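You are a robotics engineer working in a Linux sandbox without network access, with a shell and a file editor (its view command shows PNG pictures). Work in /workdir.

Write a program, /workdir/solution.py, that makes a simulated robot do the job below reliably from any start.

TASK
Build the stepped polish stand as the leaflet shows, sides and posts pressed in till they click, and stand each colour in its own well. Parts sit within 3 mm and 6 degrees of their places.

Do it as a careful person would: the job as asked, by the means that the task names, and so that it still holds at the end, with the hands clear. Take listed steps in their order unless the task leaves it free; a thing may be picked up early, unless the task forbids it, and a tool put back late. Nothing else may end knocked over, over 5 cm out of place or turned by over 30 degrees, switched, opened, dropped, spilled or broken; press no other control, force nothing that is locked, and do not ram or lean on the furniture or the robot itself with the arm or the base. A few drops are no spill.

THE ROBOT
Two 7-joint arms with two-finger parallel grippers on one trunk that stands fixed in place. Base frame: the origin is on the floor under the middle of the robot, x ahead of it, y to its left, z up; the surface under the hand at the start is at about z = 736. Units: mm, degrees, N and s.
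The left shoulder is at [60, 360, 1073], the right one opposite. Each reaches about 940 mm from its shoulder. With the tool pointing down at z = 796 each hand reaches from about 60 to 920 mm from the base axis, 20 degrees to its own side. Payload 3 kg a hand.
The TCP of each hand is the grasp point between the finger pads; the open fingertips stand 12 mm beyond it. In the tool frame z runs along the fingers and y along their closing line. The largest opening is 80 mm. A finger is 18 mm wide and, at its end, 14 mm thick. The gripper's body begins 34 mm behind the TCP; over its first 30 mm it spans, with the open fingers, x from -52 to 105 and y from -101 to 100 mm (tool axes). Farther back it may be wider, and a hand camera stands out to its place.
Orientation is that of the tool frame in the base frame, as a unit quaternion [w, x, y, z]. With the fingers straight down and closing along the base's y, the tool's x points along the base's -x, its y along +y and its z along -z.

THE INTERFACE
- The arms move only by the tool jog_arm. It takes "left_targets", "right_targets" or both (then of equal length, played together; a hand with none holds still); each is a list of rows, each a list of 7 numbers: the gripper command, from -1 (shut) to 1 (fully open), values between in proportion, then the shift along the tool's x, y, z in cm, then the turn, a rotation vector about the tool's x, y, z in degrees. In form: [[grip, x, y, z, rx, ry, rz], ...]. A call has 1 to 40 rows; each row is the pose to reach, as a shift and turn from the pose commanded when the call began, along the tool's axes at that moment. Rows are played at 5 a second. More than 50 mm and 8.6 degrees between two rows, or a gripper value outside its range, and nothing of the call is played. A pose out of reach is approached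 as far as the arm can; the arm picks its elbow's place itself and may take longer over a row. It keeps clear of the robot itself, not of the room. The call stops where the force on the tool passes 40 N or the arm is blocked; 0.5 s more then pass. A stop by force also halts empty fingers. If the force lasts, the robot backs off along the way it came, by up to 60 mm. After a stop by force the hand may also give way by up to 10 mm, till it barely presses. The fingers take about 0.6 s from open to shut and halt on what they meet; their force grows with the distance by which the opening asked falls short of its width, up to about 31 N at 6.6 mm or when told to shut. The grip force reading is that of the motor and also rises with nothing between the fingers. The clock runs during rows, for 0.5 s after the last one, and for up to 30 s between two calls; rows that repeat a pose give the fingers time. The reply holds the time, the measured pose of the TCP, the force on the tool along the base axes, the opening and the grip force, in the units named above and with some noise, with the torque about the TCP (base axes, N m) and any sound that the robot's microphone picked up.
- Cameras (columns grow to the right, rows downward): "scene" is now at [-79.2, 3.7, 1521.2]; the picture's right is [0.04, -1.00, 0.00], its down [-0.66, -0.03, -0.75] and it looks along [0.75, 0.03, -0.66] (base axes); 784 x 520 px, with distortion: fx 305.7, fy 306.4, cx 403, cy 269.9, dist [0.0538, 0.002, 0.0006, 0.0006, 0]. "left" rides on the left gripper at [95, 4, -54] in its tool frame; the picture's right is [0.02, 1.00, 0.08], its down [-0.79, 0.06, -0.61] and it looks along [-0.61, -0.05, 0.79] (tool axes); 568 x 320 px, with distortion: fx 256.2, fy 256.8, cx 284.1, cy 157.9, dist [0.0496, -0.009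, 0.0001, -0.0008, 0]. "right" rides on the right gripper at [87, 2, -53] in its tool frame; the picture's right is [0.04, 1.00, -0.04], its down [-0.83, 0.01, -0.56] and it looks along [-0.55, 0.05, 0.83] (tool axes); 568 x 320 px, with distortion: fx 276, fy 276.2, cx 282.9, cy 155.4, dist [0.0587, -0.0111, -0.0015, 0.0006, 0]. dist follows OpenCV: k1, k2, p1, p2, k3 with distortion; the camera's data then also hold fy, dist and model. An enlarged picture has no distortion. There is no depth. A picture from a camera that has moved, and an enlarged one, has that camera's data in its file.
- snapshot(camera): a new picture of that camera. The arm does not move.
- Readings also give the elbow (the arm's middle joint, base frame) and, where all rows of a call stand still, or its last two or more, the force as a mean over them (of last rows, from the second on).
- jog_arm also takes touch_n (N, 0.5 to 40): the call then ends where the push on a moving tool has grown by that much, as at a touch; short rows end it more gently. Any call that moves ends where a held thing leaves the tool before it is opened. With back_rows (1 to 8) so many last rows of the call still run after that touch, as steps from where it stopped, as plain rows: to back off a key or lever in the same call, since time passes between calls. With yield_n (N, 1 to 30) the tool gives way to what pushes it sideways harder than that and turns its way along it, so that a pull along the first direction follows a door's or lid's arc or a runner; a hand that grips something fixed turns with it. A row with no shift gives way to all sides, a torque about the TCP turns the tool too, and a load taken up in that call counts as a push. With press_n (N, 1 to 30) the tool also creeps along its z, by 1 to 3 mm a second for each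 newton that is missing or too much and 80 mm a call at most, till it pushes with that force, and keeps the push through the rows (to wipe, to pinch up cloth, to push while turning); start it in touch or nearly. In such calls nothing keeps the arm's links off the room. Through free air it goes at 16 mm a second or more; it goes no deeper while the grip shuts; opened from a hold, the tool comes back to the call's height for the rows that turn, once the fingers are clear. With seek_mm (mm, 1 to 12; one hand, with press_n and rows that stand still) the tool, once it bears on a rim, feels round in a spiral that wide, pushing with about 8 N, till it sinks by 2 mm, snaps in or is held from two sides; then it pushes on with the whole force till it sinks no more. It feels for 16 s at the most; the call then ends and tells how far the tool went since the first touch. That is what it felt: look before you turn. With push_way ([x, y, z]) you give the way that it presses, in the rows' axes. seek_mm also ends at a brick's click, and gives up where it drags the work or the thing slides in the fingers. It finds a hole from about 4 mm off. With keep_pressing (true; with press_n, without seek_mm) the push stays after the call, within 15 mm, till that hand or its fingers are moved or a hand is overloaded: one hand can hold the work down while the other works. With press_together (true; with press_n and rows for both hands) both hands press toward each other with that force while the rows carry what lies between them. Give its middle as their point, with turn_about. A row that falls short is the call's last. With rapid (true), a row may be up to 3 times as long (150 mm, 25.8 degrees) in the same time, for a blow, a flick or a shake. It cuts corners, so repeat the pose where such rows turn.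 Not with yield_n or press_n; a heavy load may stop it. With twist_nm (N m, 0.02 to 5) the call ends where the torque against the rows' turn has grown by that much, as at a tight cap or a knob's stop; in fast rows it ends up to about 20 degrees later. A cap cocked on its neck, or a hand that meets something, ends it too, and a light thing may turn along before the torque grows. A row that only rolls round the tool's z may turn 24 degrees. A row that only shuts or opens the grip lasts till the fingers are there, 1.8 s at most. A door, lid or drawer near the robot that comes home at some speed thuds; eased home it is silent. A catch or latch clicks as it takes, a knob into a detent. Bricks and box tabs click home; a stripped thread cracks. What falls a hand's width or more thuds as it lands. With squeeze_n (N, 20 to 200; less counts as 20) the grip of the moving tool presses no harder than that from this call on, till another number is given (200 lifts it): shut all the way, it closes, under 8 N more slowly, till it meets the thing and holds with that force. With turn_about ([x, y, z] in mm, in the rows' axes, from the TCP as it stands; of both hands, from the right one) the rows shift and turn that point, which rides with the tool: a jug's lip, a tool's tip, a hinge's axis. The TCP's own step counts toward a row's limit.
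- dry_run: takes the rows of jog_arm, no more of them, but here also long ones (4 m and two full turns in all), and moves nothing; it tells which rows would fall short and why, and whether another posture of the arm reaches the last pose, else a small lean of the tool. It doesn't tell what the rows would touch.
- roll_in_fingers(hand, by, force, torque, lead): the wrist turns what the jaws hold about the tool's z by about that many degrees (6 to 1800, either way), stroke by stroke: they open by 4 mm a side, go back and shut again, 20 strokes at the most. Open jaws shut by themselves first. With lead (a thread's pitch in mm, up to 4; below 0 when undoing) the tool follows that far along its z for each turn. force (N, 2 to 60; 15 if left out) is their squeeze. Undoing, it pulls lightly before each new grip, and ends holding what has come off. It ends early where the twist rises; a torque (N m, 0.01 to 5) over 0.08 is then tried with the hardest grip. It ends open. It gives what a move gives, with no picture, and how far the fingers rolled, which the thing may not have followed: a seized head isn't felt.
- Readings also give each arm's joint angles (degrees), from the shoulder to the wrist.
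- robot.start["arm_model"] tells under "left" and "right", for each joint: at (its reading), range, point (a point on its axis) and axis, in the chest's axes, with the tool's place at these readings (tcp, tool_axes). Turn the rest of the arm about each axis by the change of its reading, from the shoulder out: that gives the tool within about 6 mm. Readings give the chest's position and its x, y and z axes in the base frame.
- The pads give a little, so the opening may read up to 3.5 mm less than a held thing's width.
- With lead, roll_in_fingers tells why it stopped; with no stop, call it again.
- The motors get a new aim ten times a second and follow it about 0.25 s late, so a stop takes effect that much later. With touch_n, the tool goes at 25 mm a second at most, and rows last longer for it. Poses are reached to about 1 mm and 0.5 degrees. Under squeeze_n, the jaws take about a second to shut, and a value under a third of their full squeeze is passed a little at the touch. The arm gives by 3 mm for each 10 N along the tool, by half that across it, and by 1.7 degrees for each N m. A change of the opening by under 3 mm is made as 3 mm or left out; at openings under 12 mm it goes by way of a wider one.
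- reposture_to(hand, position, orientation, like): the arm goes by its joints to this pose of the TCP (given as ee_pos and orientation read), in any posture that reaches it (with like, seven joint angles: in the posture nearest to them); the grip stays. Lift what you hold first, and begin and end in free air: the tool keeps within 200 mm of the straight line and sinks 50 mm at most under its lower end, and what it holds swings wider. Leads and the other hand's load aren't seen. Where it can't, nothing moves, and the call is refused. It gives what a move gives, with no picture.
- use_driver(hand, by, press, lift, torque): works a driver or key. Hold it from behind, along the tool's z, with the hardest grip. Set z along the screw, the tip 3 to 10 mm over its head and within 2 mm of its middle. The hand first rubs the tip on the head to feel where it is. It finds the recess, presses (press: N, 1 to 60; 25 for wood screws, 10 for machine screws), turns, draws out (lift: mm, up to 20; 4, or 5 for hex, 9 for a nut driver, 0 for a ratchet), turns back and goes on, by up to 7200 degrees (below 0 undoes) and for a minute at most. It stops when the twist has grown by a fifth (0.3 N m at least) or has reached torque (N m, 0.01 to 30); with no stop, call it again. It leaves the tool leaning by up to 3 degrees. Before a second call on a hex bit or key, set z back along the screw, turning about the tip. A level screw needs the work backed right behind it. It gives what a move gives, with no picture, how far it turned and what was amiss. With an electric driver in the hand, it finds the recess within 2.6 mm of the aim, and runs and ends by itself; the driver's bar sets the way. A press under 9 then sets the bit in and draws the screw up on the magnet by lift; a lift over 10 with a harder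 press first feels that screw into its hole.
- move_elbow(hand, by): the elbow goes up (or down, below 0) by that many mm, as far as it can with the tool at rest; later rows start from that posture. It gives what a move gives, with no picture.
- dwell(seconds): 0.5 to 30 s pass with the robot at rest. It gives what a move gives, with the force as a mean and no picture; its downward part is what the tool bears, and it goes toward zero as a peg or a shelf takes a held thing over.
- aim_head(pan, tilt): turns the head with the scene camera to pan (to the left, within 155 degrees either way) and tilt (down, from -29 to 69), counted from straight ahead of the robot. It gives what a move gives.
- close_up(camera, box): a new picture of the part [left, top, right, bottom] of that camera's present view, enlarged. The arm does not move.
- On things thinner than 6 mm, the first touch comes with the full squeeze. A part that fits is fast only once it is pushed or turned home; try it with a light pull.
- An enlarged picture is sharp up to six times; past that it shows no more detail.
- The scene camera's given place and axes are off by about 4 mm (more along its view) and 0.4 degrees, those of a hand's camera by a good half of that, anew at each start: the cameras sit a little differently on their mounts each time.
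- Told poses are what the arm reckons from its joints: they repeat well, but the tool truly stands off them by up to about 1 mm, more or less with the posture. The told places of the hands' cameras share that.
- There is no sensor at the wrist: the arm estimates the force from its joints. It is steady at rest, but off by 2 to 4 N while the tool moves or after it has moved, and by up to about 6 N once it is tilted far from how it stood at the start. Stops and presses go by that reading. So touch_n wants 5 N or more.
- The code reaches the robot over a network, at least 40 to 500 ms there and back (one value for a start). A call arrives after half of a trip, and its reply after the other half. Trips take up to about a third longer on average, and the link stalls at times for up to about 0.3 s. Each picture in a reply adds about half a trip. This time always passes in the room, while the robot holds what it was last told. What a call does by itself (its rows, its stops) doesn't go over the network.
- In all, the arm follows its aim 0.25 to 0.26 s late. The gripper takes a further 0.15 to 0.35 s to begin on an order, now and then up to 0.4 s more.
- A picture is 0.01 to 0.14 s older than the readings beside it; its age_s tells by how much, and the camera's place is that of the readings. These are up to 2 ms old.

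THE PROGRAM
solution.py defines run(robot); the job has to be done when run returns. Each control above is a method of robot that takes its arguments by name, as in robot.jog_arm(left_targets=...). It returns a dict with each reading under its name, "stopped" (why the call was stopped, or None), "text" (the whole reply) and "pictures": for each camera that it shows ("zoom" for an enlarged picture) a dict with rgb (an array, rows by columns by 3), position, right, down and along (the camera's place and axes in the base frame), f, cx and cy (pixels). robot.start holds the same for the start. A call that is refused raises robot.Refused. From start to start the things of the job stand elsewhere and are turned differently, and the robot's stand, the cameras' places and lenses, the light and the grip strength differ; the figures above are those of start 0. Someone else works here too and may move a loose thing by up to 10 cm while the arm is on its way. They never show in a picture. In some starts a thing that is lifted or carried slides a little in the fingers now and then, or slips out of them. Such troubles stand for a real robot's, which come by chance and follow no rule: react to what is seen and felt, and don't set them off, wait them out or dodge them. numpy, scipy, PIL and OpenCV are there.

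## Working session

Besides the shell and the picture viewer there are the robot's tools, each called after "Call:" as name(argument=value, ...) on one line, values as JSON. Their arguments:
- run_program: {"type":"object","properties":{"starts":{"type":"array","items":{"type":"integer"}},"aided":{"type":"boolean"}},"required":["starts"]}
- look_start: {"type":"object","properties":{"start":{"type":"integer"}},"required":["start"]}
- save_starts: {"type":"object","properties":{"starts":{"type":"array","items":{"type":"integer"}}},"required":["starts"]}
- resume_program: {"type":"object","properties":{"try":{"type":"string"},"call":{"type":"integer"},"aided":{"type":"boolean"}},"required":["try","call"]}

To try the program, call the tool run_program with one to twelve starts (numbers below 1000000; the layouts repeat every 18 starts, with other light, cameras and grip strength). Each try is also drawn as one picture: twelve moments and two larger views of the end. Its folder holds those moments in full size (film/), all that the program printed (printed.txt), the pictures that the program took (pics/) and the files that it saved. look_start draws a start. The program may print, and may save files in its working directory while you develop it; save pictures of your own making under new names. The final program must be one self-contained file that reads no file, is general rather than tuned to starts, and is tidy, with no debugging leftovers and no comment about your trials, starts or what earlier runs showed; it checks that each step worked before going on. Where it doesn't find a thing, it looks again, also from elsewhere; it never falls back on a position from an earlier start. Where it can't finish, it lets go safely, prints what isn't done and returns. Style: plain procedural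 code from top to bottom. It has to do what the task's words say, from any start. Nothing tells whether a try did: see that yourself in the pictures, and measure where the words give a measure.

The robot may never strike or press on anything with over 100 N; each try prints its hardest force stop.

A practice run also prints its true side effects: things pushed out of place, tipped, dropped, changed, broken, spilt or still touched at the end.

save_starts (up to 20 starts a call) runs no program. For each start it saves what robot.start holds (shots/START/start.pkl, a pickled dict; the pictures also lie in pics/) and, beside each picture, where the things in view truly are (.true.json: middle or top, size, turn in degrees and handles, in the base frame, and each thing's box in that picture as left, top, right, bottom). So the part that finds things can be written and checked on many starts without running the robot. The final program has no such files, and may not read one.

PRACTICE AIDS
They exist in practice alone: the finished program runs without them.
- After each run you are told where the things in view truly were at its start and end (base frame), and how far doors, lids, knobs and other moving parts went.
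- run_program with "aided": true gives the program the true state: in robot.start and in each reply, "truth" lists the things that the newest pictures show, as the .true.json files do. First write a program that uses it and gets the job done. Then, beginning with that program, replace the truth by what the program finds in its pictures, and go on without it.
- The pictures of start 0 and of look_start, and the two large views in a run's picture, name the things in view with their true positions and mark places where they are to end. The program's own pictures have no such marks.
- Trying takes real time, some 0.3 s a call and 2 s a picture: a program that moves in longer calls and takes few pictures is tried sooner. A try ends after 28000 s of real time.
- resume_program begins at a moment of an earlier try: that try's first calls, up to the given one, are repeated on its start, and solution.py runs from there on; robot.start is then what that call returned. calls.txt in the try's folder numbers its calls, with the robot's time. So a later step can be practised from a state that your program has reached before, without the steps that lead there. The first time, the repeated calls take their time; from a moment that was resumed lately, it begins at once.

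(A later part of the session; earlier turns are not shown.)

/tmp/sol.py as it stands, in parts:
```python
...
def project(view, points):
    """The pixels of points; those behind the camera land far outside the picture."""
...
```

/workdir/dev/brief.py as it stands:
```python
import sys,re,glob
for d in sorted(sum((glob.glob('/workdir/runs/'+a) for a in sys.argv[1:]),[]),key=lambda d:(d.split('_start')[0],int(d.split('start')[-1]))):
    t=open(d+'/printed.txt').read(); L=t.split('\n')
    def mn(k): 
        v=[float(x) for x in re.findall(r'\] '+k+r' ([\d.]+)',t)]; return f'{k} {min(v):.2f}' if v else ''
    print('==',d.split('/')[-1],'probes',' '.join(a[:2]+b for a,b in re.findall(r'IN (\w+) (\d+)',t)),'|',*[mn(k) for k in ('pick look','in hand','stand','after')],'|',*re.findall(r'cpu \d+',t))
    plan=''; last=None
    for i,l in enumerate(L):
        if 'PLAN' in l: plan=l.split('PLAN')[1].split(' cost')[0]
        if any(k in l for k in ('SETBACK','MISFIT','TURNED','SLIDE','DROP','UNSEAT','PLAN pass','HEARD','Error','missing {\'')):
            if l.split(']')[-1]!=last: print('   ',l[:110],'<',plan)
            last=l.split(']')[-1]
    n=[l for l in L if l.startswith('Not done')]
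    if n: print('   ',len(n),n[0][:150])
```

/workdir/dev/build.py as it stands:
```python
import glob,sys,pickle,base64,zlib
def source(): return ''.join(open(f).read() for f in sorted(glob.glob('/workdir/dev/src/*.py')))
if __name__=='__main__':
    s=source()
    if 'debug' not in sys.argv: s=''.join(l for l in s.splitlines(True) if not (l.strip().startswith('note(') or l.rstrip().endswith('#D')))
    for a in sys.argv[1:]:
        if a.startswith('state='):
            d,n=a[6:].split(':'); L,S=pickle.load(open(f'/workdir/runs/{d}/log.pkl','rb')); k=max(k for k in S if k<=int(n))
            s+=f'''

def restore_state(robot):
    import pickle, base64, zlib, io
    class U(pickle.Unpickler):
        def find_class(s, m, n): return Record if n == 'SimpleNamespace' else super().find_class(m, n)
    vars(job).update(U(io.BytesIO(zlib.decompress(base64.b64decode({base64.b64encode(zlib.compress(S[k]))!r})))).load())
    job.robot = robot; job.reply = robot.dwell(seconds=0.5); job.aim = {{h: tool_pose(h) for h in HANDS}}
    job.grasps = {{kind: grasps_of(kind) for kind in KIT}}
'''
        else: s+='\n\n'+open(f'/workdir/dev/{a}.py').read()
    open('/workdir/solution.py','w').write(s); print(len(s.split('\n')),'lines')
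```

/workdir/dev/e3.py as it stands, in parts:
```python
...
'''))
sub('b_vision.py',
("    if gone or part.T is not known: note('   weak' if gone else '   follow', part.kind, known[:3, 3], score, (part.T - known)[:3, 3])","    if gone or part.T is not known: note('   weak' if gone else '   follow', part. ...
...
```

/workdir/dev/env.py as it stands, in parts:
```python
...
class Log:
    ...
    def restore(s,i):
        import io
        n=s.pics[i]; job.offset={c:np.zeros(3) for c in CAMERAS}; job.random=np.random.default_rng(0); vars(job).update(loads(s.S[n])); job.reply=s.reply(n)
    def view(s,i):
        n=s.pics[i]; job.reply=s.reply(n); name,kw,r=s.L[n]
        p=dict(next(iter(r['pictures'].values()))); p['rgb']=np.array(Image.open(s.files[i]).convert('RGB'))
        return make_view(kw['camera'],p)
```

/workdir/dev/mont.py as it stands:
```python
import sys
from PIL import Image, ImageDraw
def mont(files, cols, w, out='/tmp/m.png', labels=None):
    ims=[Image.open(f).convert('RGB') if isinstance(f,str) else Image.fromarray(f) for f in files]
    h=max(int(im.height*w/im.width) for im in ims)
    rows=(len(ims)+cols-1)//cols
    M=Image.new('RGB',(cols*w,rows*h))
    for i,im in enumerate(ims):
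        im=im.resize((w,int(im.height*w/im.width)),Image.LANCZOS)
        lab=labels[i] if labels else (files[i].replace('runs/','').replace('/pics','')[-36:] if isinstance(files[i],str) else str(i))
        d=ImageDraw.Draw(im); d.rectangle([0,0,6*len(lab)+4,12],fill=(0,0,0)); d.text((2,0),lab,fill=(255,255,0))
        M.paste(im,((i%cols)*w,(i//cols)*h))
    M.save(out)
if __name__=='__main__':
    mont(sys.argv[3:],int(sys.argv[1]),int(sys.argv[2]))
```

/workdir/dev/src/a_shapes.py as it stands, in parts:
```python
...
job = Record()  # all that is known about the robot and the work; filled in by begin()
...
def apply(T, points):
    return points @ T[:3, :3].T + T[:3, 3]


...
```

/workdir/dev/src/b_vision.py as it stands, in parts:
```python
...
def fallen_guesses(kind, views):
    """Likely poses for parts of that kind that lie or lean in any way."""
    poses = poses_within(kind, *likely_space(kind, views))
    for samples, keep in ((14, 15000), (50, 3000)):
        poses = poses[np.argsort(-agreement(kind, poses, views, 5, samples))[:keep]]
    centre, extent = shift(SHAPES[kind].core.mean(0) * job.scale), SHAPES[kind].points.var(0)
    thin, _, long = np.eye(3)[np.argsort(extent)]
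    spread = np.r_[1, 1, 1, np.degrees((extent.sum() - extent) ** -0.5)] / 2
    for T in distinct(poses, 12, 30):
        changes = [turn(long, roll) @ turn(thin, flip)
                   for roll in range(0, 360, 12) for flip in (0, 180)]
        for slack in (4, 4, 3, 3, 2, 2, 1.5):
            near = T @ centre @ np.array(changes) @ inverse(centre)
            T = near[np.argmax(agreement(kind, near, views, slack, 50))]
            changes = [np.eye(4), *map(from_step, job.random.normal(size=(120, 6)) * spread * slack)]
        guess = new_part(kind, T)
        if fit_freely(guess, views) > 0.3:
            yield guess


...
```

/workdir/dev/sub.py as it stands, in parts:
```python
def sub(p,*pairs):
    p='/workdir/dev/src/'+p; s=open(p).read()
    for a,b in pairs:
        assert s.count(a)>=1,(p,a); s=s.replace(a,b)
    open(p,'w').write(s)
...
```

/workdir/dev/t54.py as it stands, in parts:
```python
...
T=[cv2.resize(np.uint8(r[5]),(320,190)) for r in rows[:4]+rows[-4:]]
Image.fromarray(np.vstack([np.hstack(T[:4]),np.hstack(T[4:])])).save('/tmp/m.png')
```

```bash
cd /workdir/dev; cat > e4.py <<'E'
from sub import *
sub('b_vision.py',('''            changes = [np.eye(4), *map(from_step, job.random.normal(size=(120, 6)) * spread * slack)]
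''','''            steps = job.random.normal(size=(120, 6)) * spread * slack
            changes = [np.eye(4), *map(from_step, steps)]
'''))
E
python3 e4.py; python3 build.py debug; python3 lint.py; rm -rf src_033; cp -r src src_033
```

```text
2260 lines
unused set()
```

Call:
run_program(starts=[198,200,202,203,204,206,207,209,211,212,213,215])

```text
start 198: the program ran to its end; ended at 1040 s after 577 calls; force stops 0; side effects: none; picture: runs/033_start198/film.png
truly, at the start (base frame, mm): header sign middle [829.0, 291.0, 768.0], turned 92.0 degrees; bottle ledge middle [613.0, 293.0, 750.0], turned 83.0 degrees; black tester bottle middle [692.0, -127.0, 779.0], turned 102.0 degrees; beige tester bottle middle [729.0, -305.0, 779.0], turned -9.0 degrees; pink tester bottle middle [607.0, -124.0, 779.0], turned -77.0 degrees; red tester bottle middle [729.0, -114.0, 779.0], turned 50.0 degrees; bottle ledge middle [692.0, 281.0, 750.0], turned 90.0 degrees; teal tester bottle middle [671.0, -259.0, 779.0], turned -120.0 degrees; yellow tester bottle middle [676.0, -311.0, 779.0], turned -32.0 degrees; blue tester bottle middle [638.0, -289.0, 779.0], turned 62.0 degrees; purple tester bottle middle [733.0, -254.0, 779.0], turned 60.0 degrees; bottle ledge middle [768.0, 280.0, 750.0], turned 97.0 degrees; green tester bottle middle [723.0, -176.0, 779.0], turned 109.0 degrees; white tester bottle middle [634.0, -240.0, 779.0], turned -39.0 degrees; brown tester bottle middle [676.0, -172.0, 779.0], turned -115.0 degrees; orange tester bottle middle [638.0, -194.0, 779.0], turned 77.0 degrees
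truly, at the end (base frame, mm): header sign middle [820.0, 39.0, 931.0], turned 93.0 degrees; bottle ledge middle [694.0, 34.0, 781.0], turned 93.0 degrees; black tester bottle middle [692.0, 92.0, 814.0], turned 56.0 degrees; beige tester bottle middle [694.0, 54.0, 814.0], turned -10.0 degrees; pink tester bottle middle [695.0, 15.0, 814.0], turned -63.0 degrees; red tester bottle middle [697.0, -24.0, 814.0], turned 36.0 degrees; bottle ledge middle [738.0, 36.0, 809.0], turned 92.0 degrees; teal tester bottle middle [736.0, 95.0, 842.0], turned -77.0 degrees; yellow tester bottle middle [738.0, 56.0, 842.0], turned -116.0 degrees; blue tester bottle middle [739.0, 16.0, 842.0], turned 13.0 degrees; purple tester bottle middle [741.0, -22.0, 842.0], turned 132.0 degrees; bottle ledge middle [782.0, 37.0, 837.0], turned 92.0 degrees; green tester bottle middle [779.0, 96.0, 870.0], turned -27.0 degrees; white tester bottle middle [781.0, 57.0, 870.0], turned -4.0 degrees; brown tester bottle middle [783.0, 18.0, 870.0], turned 110.0 degrees; orange tester bottle middle [784.0, -21.0, 870.0], turned 106.0 degrees

start 200: the program ran to its end; ended at 938 s after 565 calls; force stops 0; side effects: none; picture: runs/033_start200/film.png
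truly, at the start (base frame, mm): header sign middle [805.0, 313.0, 777.0], turned 93.0 degrees; bottle ledge middle [580.0, 303.0, 758.0], turned 79.0 degrees; black tester bottle middle [695.0, -92.0, 787.0], turned 92.0 degrees; beige tester bottle middle [712.0, -249.0, 787.0], turned 110.0 degrees; pink tester bottle middle [650.0, -308.0, 787.0], turned -92.0 degrees; red tester bottle middle [734.0, -293.0, 787.0], turned 67.0 degrees; bottle ledge middle [658.0, 284.0, 758.0], turned 86.0 degrees; teal tester bottle middle [643.0, -105.0, 787.0], turned 132.0 degrees; yellow tester bottle middle [607.0, -174.0, 787.0], turned 174.0 degrees; blue tester bottle middle [648.0, -160.0, 787.0], turned -126.0 degrees; purple tester bottle middle [596.0, -217.0, 787.0], turned -74.0 degrees; bottle ledge middle [731.0, 331.0, 758.0], turned 94.0 degrees; green tester bottle middle [699.0, -177.0, 787.0], turned 107.0 degrees; white tester bottle middle [624.0, -278.0, 787.0], turned -61.0 degrees; brown tester bottle middle [587.0, -99.0, 787.0], turned 157.0 degrees; orange tester bottle middle [650.0, -237.0, 787.0], turned 14.0 degrees
truly, at the end (base frame, mm): header sign middle [798.0, 57.0, 943.0], turned 92.0 degrees; bottle ledge middle [671.0, 50.0, 790.0], turned 92.0 degrees; black tester bottle middle [668.0, 110.0, 824.0], turned 4.0 degrees; beige tester bottle middle [670.0, 70.0, 824.0], turned 128.0 degrees; pink tester bottle middle [671.0, 31.0, 824.0], turned -59.0 degrees; red tester bottle middle [674.0, -10.0, 824.0], turned 55.0 degrees; bottle ledge middle [760.0, 54.0, 847.0], turned 93.0 degrees; teal tester bottle middle [712.0, 113.0, 852.0], turned 166.0 degrees; yellow tester bottle middle [714.0, 73.0, 852.0], turned 131.0 degrees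; blue tester bottle middle [716.0, 33.0, 852.0], turned 116.0 degrees; purple tester bottle middle [718.0, -7.0, 852.0], turned -100.0 degrees; bottle ledge middle [715.0, 53.0, 819.0], turned 93.0 degrees; green tester bottle middle [757.0, 113.0, 881.0], turned -28.0 degrees; white tester bottle middle [759.0, 73.0, 881.0], turned -10.0 degrees; brown tester bottle middle [762.0, 33.0, 881.0], turned -96.0 degrees; orange tester bottle middle [763.0, -5.0, 881.0], turned -167.0 degrees

start 202: the program ran to its end; ended at 1052 s after 636 calls; force stops 0; side effects: none; picture: runs/033_start202/film.png
truly, at the start (base frame, mm): header sign middle [847.0, 140.0, 771.0], turned 82.0 degrees; bottle ledge middle [621.0, 161.0, 753.0], turned 99.0 degrees; white tester bottle middle [615.0, -267.0, 782.0], turned 154.0 degrees; beige tester bottle middle [664.0, -256.0, 782.0], turned -36.0 degrees; pink tester bottle middle [578.0, -243.0, 782.0], turned 117.0 degrees; red tester bottle middle [648.0, -457.0, 782.0], turned -60.0 degrees; bottle ledge middle [703.0, 173.0, 753.0], turned 86.0 degrees; green tester bottle middle [547.0, -295.0, 782.0], turned -173.0 degrees; black tester bottle middle [557.0, -351.0, 782.0], turned 178.0 degrees; yellow tester bottle middle [614.0, -411.0, 782.0], turned -50.0 degrees; purple tester bottle middle [543.0, -428.0, 782.0], turned -131.0 degrees; bottle ledge middle [777.0, 165.0, 753.0], turned 79.0 degrees; orange tester bottle middle [654.0, -384.0, 782.0], turned 18.0 degrees; teal tester bottle middle [626.0, -310.0, 782.0], turned -75.0 degrees; brown tester bottle middle [614.0, -365.0, 782.0], turned 119.0 degrees; blue tester bottle middle [678.0, -317.0, 782.0], turned 111.0 degrees
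truly, at the end (base frame, mm): header sign middle [790.0, -108.0, 937.0], turned 82.0 degrees; bottle ledge middle [665.0, -92.0, 785.0], turned 82.0 degrees; white tester bottle middle [673.0, -33.0, 818.0], turned 52.0 degrees; beige tester bottle middle [667.0, -73.0, 818.0], turned -80.0 degrees; pink tester bottle middle [663.0, -112.0, 818.0], turned 33.0 degrees; red tester bottle middle [657.0, -151.0, 818.0], turned -74.0 degrees; bottle ledge middle [753.0, -103.0, 841.0], turned 82.0 degrees; green tester bottle middle [716.0, -38.0, 846.0], turned -156.0 degrees; black tester bottle middle [711.0, -78.0, 846.0], turned 125.0 degrees; yellow tester bottle middle [705.0, -118.0, 846.0], turned -33.0 degrees; purple tester bottle middle [700.0, -157.0, 846.0], turned 142.0 degrees; bottle ledge middle [708.0, -98.0, 813.0], turned 82.0 degrees; orange tester bottle middle [760.0, -44.0, 875.0], turned -111.0 degrees; teal tester bottle middle [756.0, -84.0, 875.0], turned 167.0 degrees; brown tester bottle middle [751.0, -122.0, 875.0], turned -43.0 degrees; blue tester bottle middle [746.0, -162.0, 875.0], turned -4.0 degrees

start 203: the program ran to its end; ended at 1141 s after 616 calls; force stops 0; side effects: none; picture: runs/033_start203/film.png
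truly, at the start (base frame, mm): header sign middle [799.0, 323.0, 774.0], turned 86.0 degrees; bottle ledge middle [579.0, 306.0, 754.0], turned 101.0 degrees; green tester bottle middle [595.0, -230.0, 785.0], turned -64.0 degrees; beige tester bottle middle [587.0, -173.0, 785.0], turned 88.0 degrees; pink tester bottle middle [649.0, -289.0, 785.0], turned -100.0 degrees; red tester bottle middle [722.0, -218.0, 785.0], turned 62.0 degrees; bottle ledge middle [647.0, 311.0, 754.0], turned 101.0 degrees; blue tester bottle middle [597.0, -294.0, 785.0], turned 74.0 degrees; teal tester bottle middle [654.0, -247.0, 785.0], turned -134.0 degrees; black tester bottle middle [634.0, -180.0, 785.0], turned -149.0 degrees; orange tester bottle middle [717.0, -288.0, 785.0], turned 23.0 degrees; bottle ledge middle [745.0, 307.0, 754.0], turned 87.0 degrees; purple tester bottle middle [598.0, -97.0, 785.0], turned -5.0 degrees; white tester bottle middle [648.0, -95.0, 785.0], turned -6.0 degrees; brown tester bottle middle [718.0, -158.0, 785.0], turned -102.0 degrees; yellow tester bottle middle [730.0, -107.0, 785.0], turned 66.0 degrees
truly, at the end (base frame, mm): header sign middle [806.0, 60.0, 945.0], turned 93.0 degrees; bottle ledge middle [720.0, 57.0, 817.0], turned 93.0 degrees; green tester bottle middle [673.0, 116.0, 822.0], turned -152.0 degrees; beige tester bottle middle [674.0, 75.0, 822.0], turned 18.0 degrees; pink tester bottle middle [676.0, 34.0, 822.0], turned -132.0 degrees; red tester bottle middle [677.0, -7.0, 822.0], turned 43.0 degrees; bottle ledge middle [766.0, 58.0, 847.0], turned -88.0 degrees; blue tester bottle middle [718.0, 118.0, 851.0], turned -16.0 degrees; teal tester bottle middle [719.0, 77.0, 851.0], turned 134.0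 degrees; black tester bottle middle [722.0, 36.0, 851.0], turned -146.0 degrees; orange tester bottle middle [722.0, -4.0, 851.0], turned -54.0 degrees; bottle ledge middle [674.0, 54.0, 788.0], turned 92.0 degrees; purple tester bottle middle [764.0, 120.0, 881.0], turned 69.0 degrees; white tester bottle middle [765.0, 79.0, 881.0], turned 11.0 degrees; brown tester bottle middle [767.0, 39.0, 881.0], turned 107.0 degrees; yellow tester bottle middle [768.0, -3.0, 881.0], turned -37.0 degrees

start 204: the program ran to its end; ended at 1053 s after 606 calls; force stops 0; side effects: none; picture: runs/033_start204/film.png
truly, at the start (base frame, mm): header sign middle [885.0, 84.0, 766.0], turned 77.0 degrees; bottle ledge middle [665.0, 149.0, 747.0], turned -110.0 degrees; black tester bottle middle [576.0, -265.0, 777.0], turned 151.0 degrees; beige tester bottle middle [679.0, -353.0, 777.0], turned -138.0 degrees; pink tester bottle middle [602.0, -400.0, 777.0], turned 62.0 degrees; red tester bottle middle [539.0, -334.0, 777.0], turned -151.0 degrees; bottle ledge middle [751.0, 122.0, 747.0], turned 78.0 degrees; white tester bottle middle [625.0, -267.0, 777.0], turned -83.0 degrees; orange tester bottle middle [663.0, -400.0, 777.0], turned -93.0 degrees; blue tester bottle middle [610.0, -361.0, 777.0], turned -139.0 degrees; teal tester bottle middle [560.0, -384.0, 777.0], turned 59.0 degrees; bottle ledge middle [809.0, 80.0, 747.0], turned 72.0 degrees; green tester bottle middle [586.0, -484.0, 777.0], turned 141.0 degrees; purple tester bottle middle [518.0, -484.0, 777.0], turned 164.0 degrees; brown tester bottle middle [693.0, -307.0, 777.0], turned -48.0 degrees; yellow tester bottle middle [655.0, -482.0, 777.0], turned 91.0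 degrees
truly, at the end (base frame, mm): header sign middle [803.0, -165.0, 935.0], turned 78.0 degrees; bottle ledge middle [677.0, -136.0, 780.0], turned -102.0 degrees; black tester bottle middle [690.0, -77.0, 813.0], turned -164.0 degrees; beige tester bottle middle [682.0, -116.0, 813.0], turned 135.0 degrees; pink tester bottle middle [672.0, -155.0, 813.0], turned -22.0 degrees; red tester bottle middle [665.0, -195.0, 813.0], turned 136.0 degrees; bottle ledge middle [721.0, -146.0, 808.0], turned 78.0 degrees; white tester bottle middle [734.0, -86.0, 842.0], turned 113.0 degrees; orange tester bottle middle [725.0, -127.0, 842.0], turned 146.0 degrees; blue tester bottle middle [717.0, -166.0, 842.0], turned 103.0 degrees; teal tester bottle middle [707.0, -206.0, 842.0], turned -31.0 degrees; bottle ledge middle [765.0, -156.0, 837.0], turned 78.0 degrees; green tester bottle middle [778.0, -96.0, 871.0], turned 36.0 degrees; purple tester bottle middle [770.0, -136.0, 871.0], turned 95.0 degrees; brown tester bottle middle [761.0, -175.0, 871.0], turned -152.0 degrees; yellow tester bottle middle [752.0, -214.0, 871.0], turned 21.0 degrees

start 206: the program ran to its end; ended at 1025 s after 583 calls; force stops 0; side effects: none; picture: runs/033_start206/film.png
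truly, at the start (base frame, mm): header sign middle [586.0, 645.0, 768.0], turned 121.0 degrees; bottle ledge middle [417.0, 528.0, 749.0], turned -59.0 degrees; green tester bottle middle [708.0, 253.0, 778.0], turned 165.0 degrees; beige tester bottle middle [772.0, 149.0, 778.0], turned -25.0 degrees; pink tester bottle middle [786.0, 96.0, 778.0], turned 164.0 degrees; red tester bottle middle [658.0, 163.0, 778.0], turned 25.0 degrees; bottle ledge middle [473.0, 571.0, 749.0], turned 118.0 degrees; blue tester bottle middle [699.0, 45.0, 778.0], turned -51.0 degrees; teal tester bottle middle [602.0, 184.0, 778.0], turned -100.0 degrees; black tester bottle middle [662.0, 96.0, 778.0], turned -167.0 degrees; orange tester bottle middle [741.0, 39.0, 778.0], turned 62.0 degrees; bottle ledge middle [523.0, 620.0, 749.0], turned 127.0 degrees; purple tester bottle middle [623.0, 121.0, 778.0], turned 136.0 degrees; white tester bottle middle [702.0, 108.0, 778.0], turned 176.0 degrees; brown tester bottle middle [639.0, 210.0, 778.0], turned 153.0 degrees; yellow tester bottle middle [745.0, 193.0, 778.0], turned 162.0 degrees
truly, at the end (base frame, mm): header sign middle [700.0, 420.0, 931.0], turned 121.0 degrees; bottle ledge middle [667.0, 400.0, 837.0], turned -59.0 degrees; green tester bottle middle [562.0, 405.0, 813.0], turned 134.0 degrees; beige tester bottle middle [582.0, 371.0, 813.0], turned 52.0 degrees; pink tester bottle middle [602.0, 338.0, 813.0], turned -161.0 degrees; red tester bottle middle [622.0, 305.0, 813.0], turned 131.0 degrees; bottle ledge middle [592.0, 355.0, 781.0], turned 121.0 degrees; blue tester bottle middle [599.0, 428.0, 841.0], turned -11.0 degrees; teal tester bottle middle [619.0, 395.0, 841.0], turned -86.0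 degrees; black tester bottle middle [639.0, 361.0, 841.0], turned -164.0 degrees; orange tester bottle middle [660.0, 328.0, 841.0], turned 114.0 degrees; bottle ledge middle [629.0, 378.0, 809.0], turned 121.0 degrees; purple tester bottle middle [636.0, 450.0, 869.0], turned 140.0 degrees; white tester bottle middle [657.0, 417.0, 869.0], turned 156.0 degrees; brown tester bottle middle [677.0, 384.0, 869.0], turned -26.0 degrees; yellow tester bottle middle [697.0, 351.0, 869.0], turned 171.0 degrees

start 207: the program ran to its end; ended at 1410 s after 697 calls; force stops 0; side effects: none; picture: runs/033_start207/film.png
truly, at the start (base frame, mm): header sign middle [853.0, 164.0, 780.0], turned 83.0 degrees; bottle ledge middle [621.0, 203.0, 761.0], turned 82.0 degrees; black tester bottle middle [599.0, -441.0, 791.0], turned -31.0 degrees; beige tester bottle middle [621.0, -376.0, 791.0], turned -20.0 degrees; pink tester bottle middle [581.0, -282.0, 791.0], turned 78.0 degrees; red tester bottle middle [647.0, -442.0, 791.0], turned -87.0 degrees; bottle ledge middle [688.0, 177.0, 761.0], turned 73.0 degrees; teal tester bottle middle [556.0, -225.0, 791.0], turned -125.0 degrees; yellow tester bottle middle [693.0, -233.0, 791.0], turned 66.0 degrees; blue tester bottle middle [633.0, -295.0, 791.0], turned -99.0 degrees; purple tester bottle middle [621.0, -251.0, 791.0], turned -129.0 degrees; bottle ledge middle [792.0, 175.0, 761.0], turned 85.0 degrees; green tester bottle middle [673.0, -277.0, 791.0], turned 76.0 degrees; white tester bottle middle [660.0, -358.0, 791.0], turned -125.0 degrees; brown tester bottle middle [567.0, -406.0, 791.0], turned -175.0 degrees; orange tester bottle middle [566.0, -343.0, 791.0], turned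 109.0 degrees
truly, at the end (base frame, mm): header sign middle [804.0, -91.0, 948.0], turned 83.0 degrees; bottle ledge middle [676.0, -75.0, 794.0], turned 83.0 degrees; black tester bottle middle [684.0, -15.0, 828.0], turned -96.0 degrees; beige tester bottle middle [679.0, -54.0, 828.0], turned 9.0 degrees; pink tester bottle middle [675.0, -95.0, 828.0], turned 15.0 degrees; red tester bottle middle [669.0, -135.0, 828.0], turned -101.0 degrees; bottle ledge middle [722.0, -80.0, 823.0], turned 83.0 degrees; teal tester bottle middle [729.0, -20.0, 856.0], turned -83.0 degrees; yellow tester bottle middle [724.0, -60.0, 856.0], turned -27.0 degrees; blue tester bottle middle [719.0, -100.0, 856.0], turned 139.0 degrees; purple tester bottle middle [714.0, -140.0, 856.0], turned 122.0 degrees; bottle ledge middle [765.0, -86.0, 852.0], turned 83.0 degrees; green tester bottle middle [772.0, -26.0, 885.0], turned -52.0 degrees; white tester bottle middle [767.0, -66.0, 885.0], turned 80.0 degrees; brown tester bottle middle [763.0, -105.0, 885.0], turned 139.0 degrees; orange tester bottle middle [758.0, -146.0, 885.0], turned -71.0 degrees

start 209: the program ran to its end; ended at 1143 s after 697 calls; force stops 0; side effects: none; picture: runs/033_start209/film.png
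truly, at the start (base frame, mm): header sign middle [778.0, 471.0, 770.0], turned 104.0 degrees; bottle ledge middle [554.0, 399.0, 751.0], turned 94.0 degrees; green tester bottle middle [703.0, -37.0, 781.0], turned 175.0 degrees; beige tester bottle middle [697.0, -209.0, 781.0], turned -10.0 degrees; pink tester bottle middle [800.0, -84.0, 781.0], turned -80.0 degrees; red tester bottle middle [665.0, -85.0, 781.0], turned -24.0 degrees; bottle ledge middle [624.0, 428.0, 751.0], turned 99.0 degrees; blue tester bottle middle [729.0, -138.0, 781.0], turned -15.0 degrees; teal tester bottle middle [771.0, 1.0, 781.0], turned 35.0 degrees; black tester bottle middle [791.0, -166.0, 781.0], turned 153.0 degrees; orange tester bottle middle [657.0, 3.0, 781.0], turned -40.0 degrees; bottle ledge middle [703.0, 439.0, 751.0], turned 91.0 degrees; purple tester bottle middle [692.0, -120.0, 781.0], turned -19.0 degrees; white tester bottle middle [739.0, -198.0, 781.0], turned 175.0 degrees; brown tester bottle middle [715.0, 28.0, 781.0], turned 1.0 degrees; yellow tester bottle middle [775.0, -42.0, 781.0], turned -171.0 degrees
truly, at the end (base frame, mm): header sign middle [821.0, 208.0, 944.0], turned 104.0 degrees; bottle ledge middle [782.0, 198.0, 844.0], turned -76.0 degrees; green tester bottle middle [677.0, 236.0, 819.0], turned -110.0 degrees; beige tester bottle middle [687.0, 196.0, 819.0], turned -72.0 degrees; pink tester bottle middle [698.0, 156.0, 819.0], turned -84.0 degrees; red tester bottle middle [707.0, 115.0, 819.0], turned -40.0 degrees; bottle ledge middle [737.0, 186.0, 814.0], turned 104.0 degrees; blue tester bottle middle [722.0, 246.0, 849.0], turned 15.0 degrees; teal tester bottle middle [732.0, 206.0, 849.0], turned 24.0 degrees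; black tester bottle middle [742.0, 166.0, 849.0], turned 137.0 degrees; orange tester bottle middle [752.0, 126.0, 849.0], turned 80.0 degrees; bottle ledge middle [692.0, 175.0, 784.0], turned 104.0 degrees; purple tester bottle middle [768.0, 258.0, 878.0], turned 10.0 degrees; white tester bottle middle [778.0, 218.0, 878.0], turned -140.0 degrees; brown tester bottle middle [788.0, 178.0, 878.0], turned 30.0 degrees; yellow tester bottle middle [797.0, 138.0, 878.0], turned -118.0 degrees

start 211: the program ran to its end; ended at 1153 s after 644 calls; force stops 0; side effects: none; picture: runs/033_start211/film.png
truly, at the start (base frame, mm): header sign middle [850.0, 135.0, 774.0], turned 86.0 degrees; bottle ledge middle [649.0, 149.0, 755.0], turned 77.0 degrees; black tester bottle middle [673.0, -321.0, 785.0], turned 125.0 degrees; beige tester bottle middle [644.0, -392.0, 785.0], turned 28.0 degrees; pink tester bottle middle [613.0, -244.0, 785.0], turned 109.0 degrees; red tester bottle middle [567.0, -239.0, 785.0], turned 58.0 degrees; bottle ledge middle [715.0, 142.0, 755.0], turned 81.0 degrees; white tester bottle middle [660.0, -258.0, 785.0], turned 69.0 degrees; orange tester bottle middle [597.0, -374.0, 785.0], turned 81.0 degrees; blue tester bottle middle [559.0, -330.0, 785.0], turned -126.0 degrees; teal tester bottle middle [522.0, -386.0, 785.0], turned -35.0 degrees; bottle ledge middle [778.0, 132.0, 755.0], turned 77.0 degrees; green tester bottle middle [586.0, -435.0, 785.0], turned -123.0 degrees; purple tester bottle middle [513.0, -426.0, 785.0], turned 89.0 degrees; brown tester bottle middle [620.0, -313.0, 785.0], turned 25.0 degrees; yellow tester bottle middle [647.0, -474.0, 785.0], turned 123.0 degrees
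truly, at the end (base frame, mm): header sign middle [801.0, -127.0, 943.0], turned 80.0 degrees; bottle ledge middle [673.0, -104.0, 788.0], turned -100.0 degrees; black tester bottle middle [683.0, -43.0, 822.0], turned 5.0 degrees; beige tester bottle middle [677.0, -84.0, 822.0], turned -21.0 degrees; pink tester bottle middle [670.0, -124.0, 822.0], turned 75.0 degrees; red tester bottle middle [663.0, -163.0, 822.0], turned -47.0 degrees; bottle ledge middle [718.0, -111.0, 817.0], turned 80.0 degrees; white tester bottle middle [729.0, -51.0, 851.0], turned -114.0 degrees; orange tester bottle middle [722.0, -92.0, 851.0], turned -57.0 degrees; blue tester bottle middle [715.0, -132.0, 851.0], turned 142.0 degrees; teal tester bottle middle [707.0, -171.0, 851.0], turned -125.0 degrees; bottle ledge middle [762.0, -119.0, 846.0], turned 80.0 degrees; green tester bottle middle [772.0, -59.0, 880.0], turned 115.0 degrees; purple tester bottle middle [765.0, -100.0, 880.0], turned 12.0 degrees; brown tester bottle middle [758.0, -140.0, 880.0], turned -171.0 degrees; yellow tester bottle middle [751.0, -179.0, 880.0], turned 57.0 degrees

start 212: the program ran to its end; ended at 1075 s after 659 calls; force stops 0; side effects: none; picture: runs/033_start212/film.png
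truly, at the start (base frame, mm): header sign middle [722.0, 456.0, 771.0], turned 105.0 degrees; bottle ledge middle [521.0, 416.0, 752.0], turned 106.0 degrees; green tester bottle middle [702.0, -163.0, 781.0], turned 177.0 degrees; beige tester bottle middle [733.0, -29.0, 781.0], turned 174.0 degrees; pink tester bottle middle [648.0, 13.0, 781.0], turned 3.0 degrees; red tester bottle middle [605.0, -12.0, 781.0], turned 155.0 degrees; bottle ledge middle [600.0, 400.0, 752.0], turned -84.0 degrees; blue tester bottle middle [685.0, -34.0, 781.0], turned 17.0 degrees; teal tester bottle middle [772.0, -139.0, 781.0], turned -70.0 degrees; black tester bottle middle [659.0, -155.0, 781.0], turned -37.0 degrees; orange tester bottle middle [713.0, 35.0, 781.0], turned 79.0 degrees; bottle ledge middle [669.0, 433.0, 752.0], turned 101.0 degrees; purple tester bottle middle [752.0, -82.0, 781.0], turned 0.0 degrees; white tester bottle middle [680.0, -120.0, 781.0], turned -127.0 degrees; brown tester bottle middle [627.0, -125.0, 781.0], turned -60.0 degrees; yellow tester bottle middle [617.0, -64.0, 781.0], turned 26.0 degrees
truly, at the end (base frame, mm): header sign middle [779.0, 199.0, 937.0], turned 104.0 degrees; bottle ledge middle [741.0, 190.0, 841.0], turned 104.0 degrees; green tester bottle middle [640.0, 227.0, 817.0], turned 102.0 degrees; beige tester bottle middle [650.0, 188.0, 817.0], turned 113.0 degrees; pink tester bottle middle [659.0, 150.0, 817.0], turned -73.0 degrees; red tester bottle middle [669.0, 111.0, 817.0], turned 124.0 degrees; bottle ledge middle [654.0, 169.0, 784.0], turned -76.0 degrees; blue tester bottle middle [684.0, 238.0, 846.0], turned 17.0 degrees; teal tester bottle middle [693.0, 199.0, 846.0], turned -99.0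 degrees; black tester bottle middle [703.0, 161.0, 846.0], turned 9.0 degrees; orange tester bottle middle [713.0, 122.0, 846.0], turned 78.0 degrees; bottle ledge middle [698.0, 179.0, 813.0], turned 104.0 degrees; purple tester bottle middle [726.0, 248.0, 875.0], turned 27.0 degrees; white tester bottle middle [737.0, 209.0, 875.0], turned -77.0 degrees; brown tester bottle middle [747.0, 170.0, 875.0], turned -30.0 degrees; yellow tester bottle middle [756.0, 132.0, 875.0], turned -37.0 degrees

start 213: the program ran to its end; ended at 1074 s after 606 calls; force stops 0; side effects: none; picture: runs/033_start213/film.png
truly, at the start (base frame, mm): header sign middle [796.0, 333.0, 765.0], turned 91.0 degrees; bottle ledge middle [588.0, 326.0, 746.0], turned -68.0 degrees; black tester bottle middle [732.0, -85.0, 776.0], turned -31.0 degrees; beige tester bottle middle [709.0, -282.0, 776.0], turned 118.0 degrees; pink tester bottle middle [630.0, -119.0, 776.0], turned 151.0 degrees; red tester bottle middle [617.0, -215.0, 776.0], turned -131.0 degrees; bottle ledge middle [653.0, 334.0, 746.0], turned -71.0 degrees; white tester bottle middle [752.0, -138.0, 776.0], turned -162.0 degrees; orange tester bottle middle [637.0, -164.0, 776.0], turned 44.0 degrees; blue tester bottle middle [682.0, -210.0, 776.0], turned 68.0 degrees; teal tester bottle middle [695.0, -156.0, 776.0], turned 29.0 degrees; bottle ledge middle [732.0, 327.0, 746.0], turned -75.0 degrees; green tester bottle middle [667.0, -96.0, 776.0], turned 155.0 degrees; purple tester bottle middle [738.0, -219.0, 776.0], turned -31.0 degrees; brown tester bottle middle [752.0, -266.0, 776.0], turned 41.0 degrees; yellow tester bottle middle [624.0, -297.0, 776.0], turned -26.0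 degrees
truly, at the end (base frame, mm): header sign middle [821.0, 77.0, 936.0], turned 95.0 degrees; bottle ledge middle [736.0, 68.0, 808.0], turned -85.0 degrees; black tester bottle middle [683.0, 126.0, 813.0], turned -89.0 degrees; beige tester bottle middle [687.0, 85.0, 813.0], turned 123.0 degrees; pink tester bottle middle [692.0, 45.0, 813.0], turned -163.0 degrees; red tester bottle middle [697.0, 3.0, 813.0], turned -173.0 degrees; bottle ledge middle [781.0, 73.0, 838.0], turned 95.0 degrees; white tester bottle middle [730.0, 129.0, 842.0], turned 105.0 degrees; orange tester bottle middle [734.0, 89.0, 842.0], turned 105.0 degrees; blue tester bottle middle [737.0, 48.0, 842.0], turned -46.0 degrees; teal tester bottle middle [742.0, 7.0, 842.0], turned -60.0 degrees; bottle ledge middle [690.0, 65.0, 779.0], turned -84.0 degrees; green tester bottle middle [775.0, 134.0, 872.0], turned 158.0 degrees; purple tester bottle middle [779.0, 93.0, 872.0], turned -143.0 degrees; brown tester bottle middle [783.0, 53.0, 872.0], turned -48.0 degrees; yellow tester bottle middle [786.0, 11.0, 872.0], turned -88.0 degrees

start 215: the program ran to its end; ended at 1029 s after 611 calls; force stops 0; side effects: none; picture: runs/033_start215/film.png
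truly, at the start (base frame, mm): header sign middle [764.0, 414.0, 774.0], turned 100.0 degrees; bottle ledge middle [522.0, 388.0, 754.0], turned 101.0 degrees; green tester bottle middle [755.0, -234.0, 784.0], turned -97.0 degrees; beige tester bottle middle [686.0, -93.0, 784.0], turned -118.0 degrees; pink tester bottle middle [754.0, -134.0, 784.0], turned 91.0 degrees; red tester bottle middle [607.0, -124.0, 784.0], turned -149.0 degrees; bottle ledge middle [607.0, 383.0, 754.0], turned 103.0 degrees; blue tester bottle middle [656.0, -53.0, 784.0], turned 163.0 degrees; teal tester bottle middle [633.0, -161.0, 784.0], turned 178.0 degrees; black tester bottle middle [625.0, -245.0, 784.0], turned -115.0 degrees; orange tester bottle middle [733.0, -94.0, 784.0], turned 74.0 degrees; bottle ledge middle [697.0, 396.0, 754.0], turned 108.0 degrees; purple tester bottle middle [686.0, -208.0, 784.0], turned -117.0 degrees; white tester bottle middle [613.0, -68.0, 784.0], turned 82.0 degrees; brown tester bottle middle [674.0, -164.0, 784.0], turned -108.0 degrees; yellow tester bottle middle [736.0, -51.0, 784.0], turned -78.0 degrees
truly, at the end (base frame, mm): header sign middle [788.0, 149.0, 945.0], turned 99.0 degrees; bottle ledge middle [749.0, 142.0, 846.0], turned -80.0 degrees; green tester bottle middle [647.0, 188.0, 822.0], turned -140.0 degrees; beige tester bottle middle [654.0, 149.0, 822.0], turned -146.0 degrees; pink tester bottle middle [661.0, 108.0, 822.0], turned 105.0 degrees; red tester bottle middle [668.0, 66.0, 822.0], turned 166.0 degrees; bottle ledge middle [657.0, 128.0, 788.0], turned 100.0 degrees; blue tester bottle middle [694.0, 196.0, 851.0], turned -164.0 degrees; teal tester bottle middle [700.0, 155.0, 851.0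], turned 90.0 degrees; black tester bottle middle [706.0, 114.0, 851.0], turned 142.0 degrees; orange tester bottle middle [714.0, 73.0, 851.0], turned 156.0 degrees; bottle ledge middle [703.0, 135.0, 817.0], turned 100.0 degrees; purple tester bottle middle [739.0, 203.0, 881.0], turned 138.0 degrees; white tester bottle middle [746.0, 163.0, 881.0], turned 113.0 degrees; brown tester bottle middle [753.0, 122.0, 881.0], turned 168.0 degrees; yellow tester bottle middle [759.0, 81.0, 881.0], turned -178.0 degrees
```

```bash
cd /workdir/dev; export OMP_NUM_THREADS=1; python3 brief.py '033*' | sed -E 's/ (bo|le|si|po)0//g' | cut -c1-170; cat > t60.py <<'E'
from env import *
tiles=[]
for d in sorted(glob.glob('/workdir/runs/033*')):
    g=Log(d.split('/')[-1]); g.restore(3); v=g.view(2)
    leaf=[p for p in job.parts if p.kind=='leaflet'][0]
    u=project(v,apply(leaf.T,np.array([[0,205,275],[0,-205,275],[0,-205,0],[0,205,0.]]))).astype(np.float32)
    W,H=490,330
    t=cv2.warpPerspective(np.uint8(v.rgb),cv2.getPerspectiveTransform(u,np.float32([[0,0],[W,0],[W,H],[0,H]])),(W,H),flags=cv2.INTER_CUBIC)
    cv2.putText(t,d.split('start')[-1],(12,315),0,.7,(255,0,0),2); tiles.append(t)
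Image.fromarray(np.vstack([np.hstack(tiles[i:i+4]) for i in range(0,12,4)])).save('/tmp/m.png')
E
python3 t60.py
```

```text
== 033_start198 probes | pick look 0.62 in hand 0.72 stand 0.82 after 0.67 | cpu 243
== 033_start200 probes si1 | pick look 0.69 in hand 0.50 stand 0.81 after 0.77 | cpu 252
    [203 386s] SETBACK stopped in row 8 (left hand): the force on the tool changed by as much as was asked; the co <  middle ledge left
== 033_start202 probes po3 | pick look 0.07 in hand 0.76 stand 0.84 after 0.81 | cpu 268
    [273 477s] SETBACK the ledge does not lie as expected <  middle ledge left
== 033_start203 probes | pick look 0.74 in hand 0.30 stand 0.81 after 0.73 | cpu 316
    [37 133s] HEARD heard: thud <  left side right
    [37 133s] SETBACK the side is not in the fingers <  left side right
    [51 164s] missing {'side': 1} <  left side right
    [71 220s] PLAN pass side right cost 4.52 at [-62.5  -13.26  12.69] tilt 0.0 w 25.38 [ 0.    0.   50.77] <  pass side right
== 033_start204 probes | pick look 0.70 in hand 0.45 stand 0.79 after 0.73 | cpu 253
== 033_start206 probes | pick look 0.58 in hand 0.22 stand 0.79 after 0.59 | cpu 289
    [67 168s] TURNED 3.44 <  right side left
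    [260 478s] SETBACK the ledge is not in the fingers <  top ledge left
== 033_start207 probes | pick look 0.75 in hand 0.72 stand 0.82 after 0.75 | cpu 740
    [27 71s] missing {'post': 1} < 
    [81 241s] SETBACK stopped in row 3 (right hand): the force on the tool changed by as much as was asked; the co <  left side right
    [98 278s] missing {'post': 1} <  left side right
    [213 529s] SETBACK no way was found to fetch the right post <  left post right
    [227 560s] missing {'post': 1} <  left post right
    [460 1004s] SETBACK the bottle does not lie as expected <  bottle 4 of the top ledge right
== 033_start209 probes bo1 | pick look 0.77 in hand 0.16 stand 0.72 after 0.77 | cpu 285
    [459 768s] SETBACK the bottle is not in the fingers <  bottle 1 of the middle ledge left
    [476 816s] SLIDE 1.32 1.42 <  bottle 1 of the middle ledge left
== 033_start211 probes le2 | pick look 0.53 in hand 0.14 stand 0.59 after 0.44 | cpu 361
    [231 433s] SETBACK the bottom ledge does not look seated <  bottom ledge left
    [238 447s] UNSEATED bottom ledge 1 <  bottom ledge left
    [241 454s] SETBACK the ledge does not lie as expected <  bottom ledge right
    [255 485s] missing {'ledge': 1} <  bottom ledge right
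== 033_start212 probes | pick look 0.68 in hand 0.49 stand 0.83 after 0.59 | cpu 287
    [223 415s] SETBACK the sign does not lie as expected <  sign left
== 033_start213 probes | pick look 0.68 in hand 0.54 stand 0.82 after 0.70 | cpu 264
== 033_start215 probes | pick look 0.81 in hand 0.54 stand 0.82 after 0.80 | cpu 270
```

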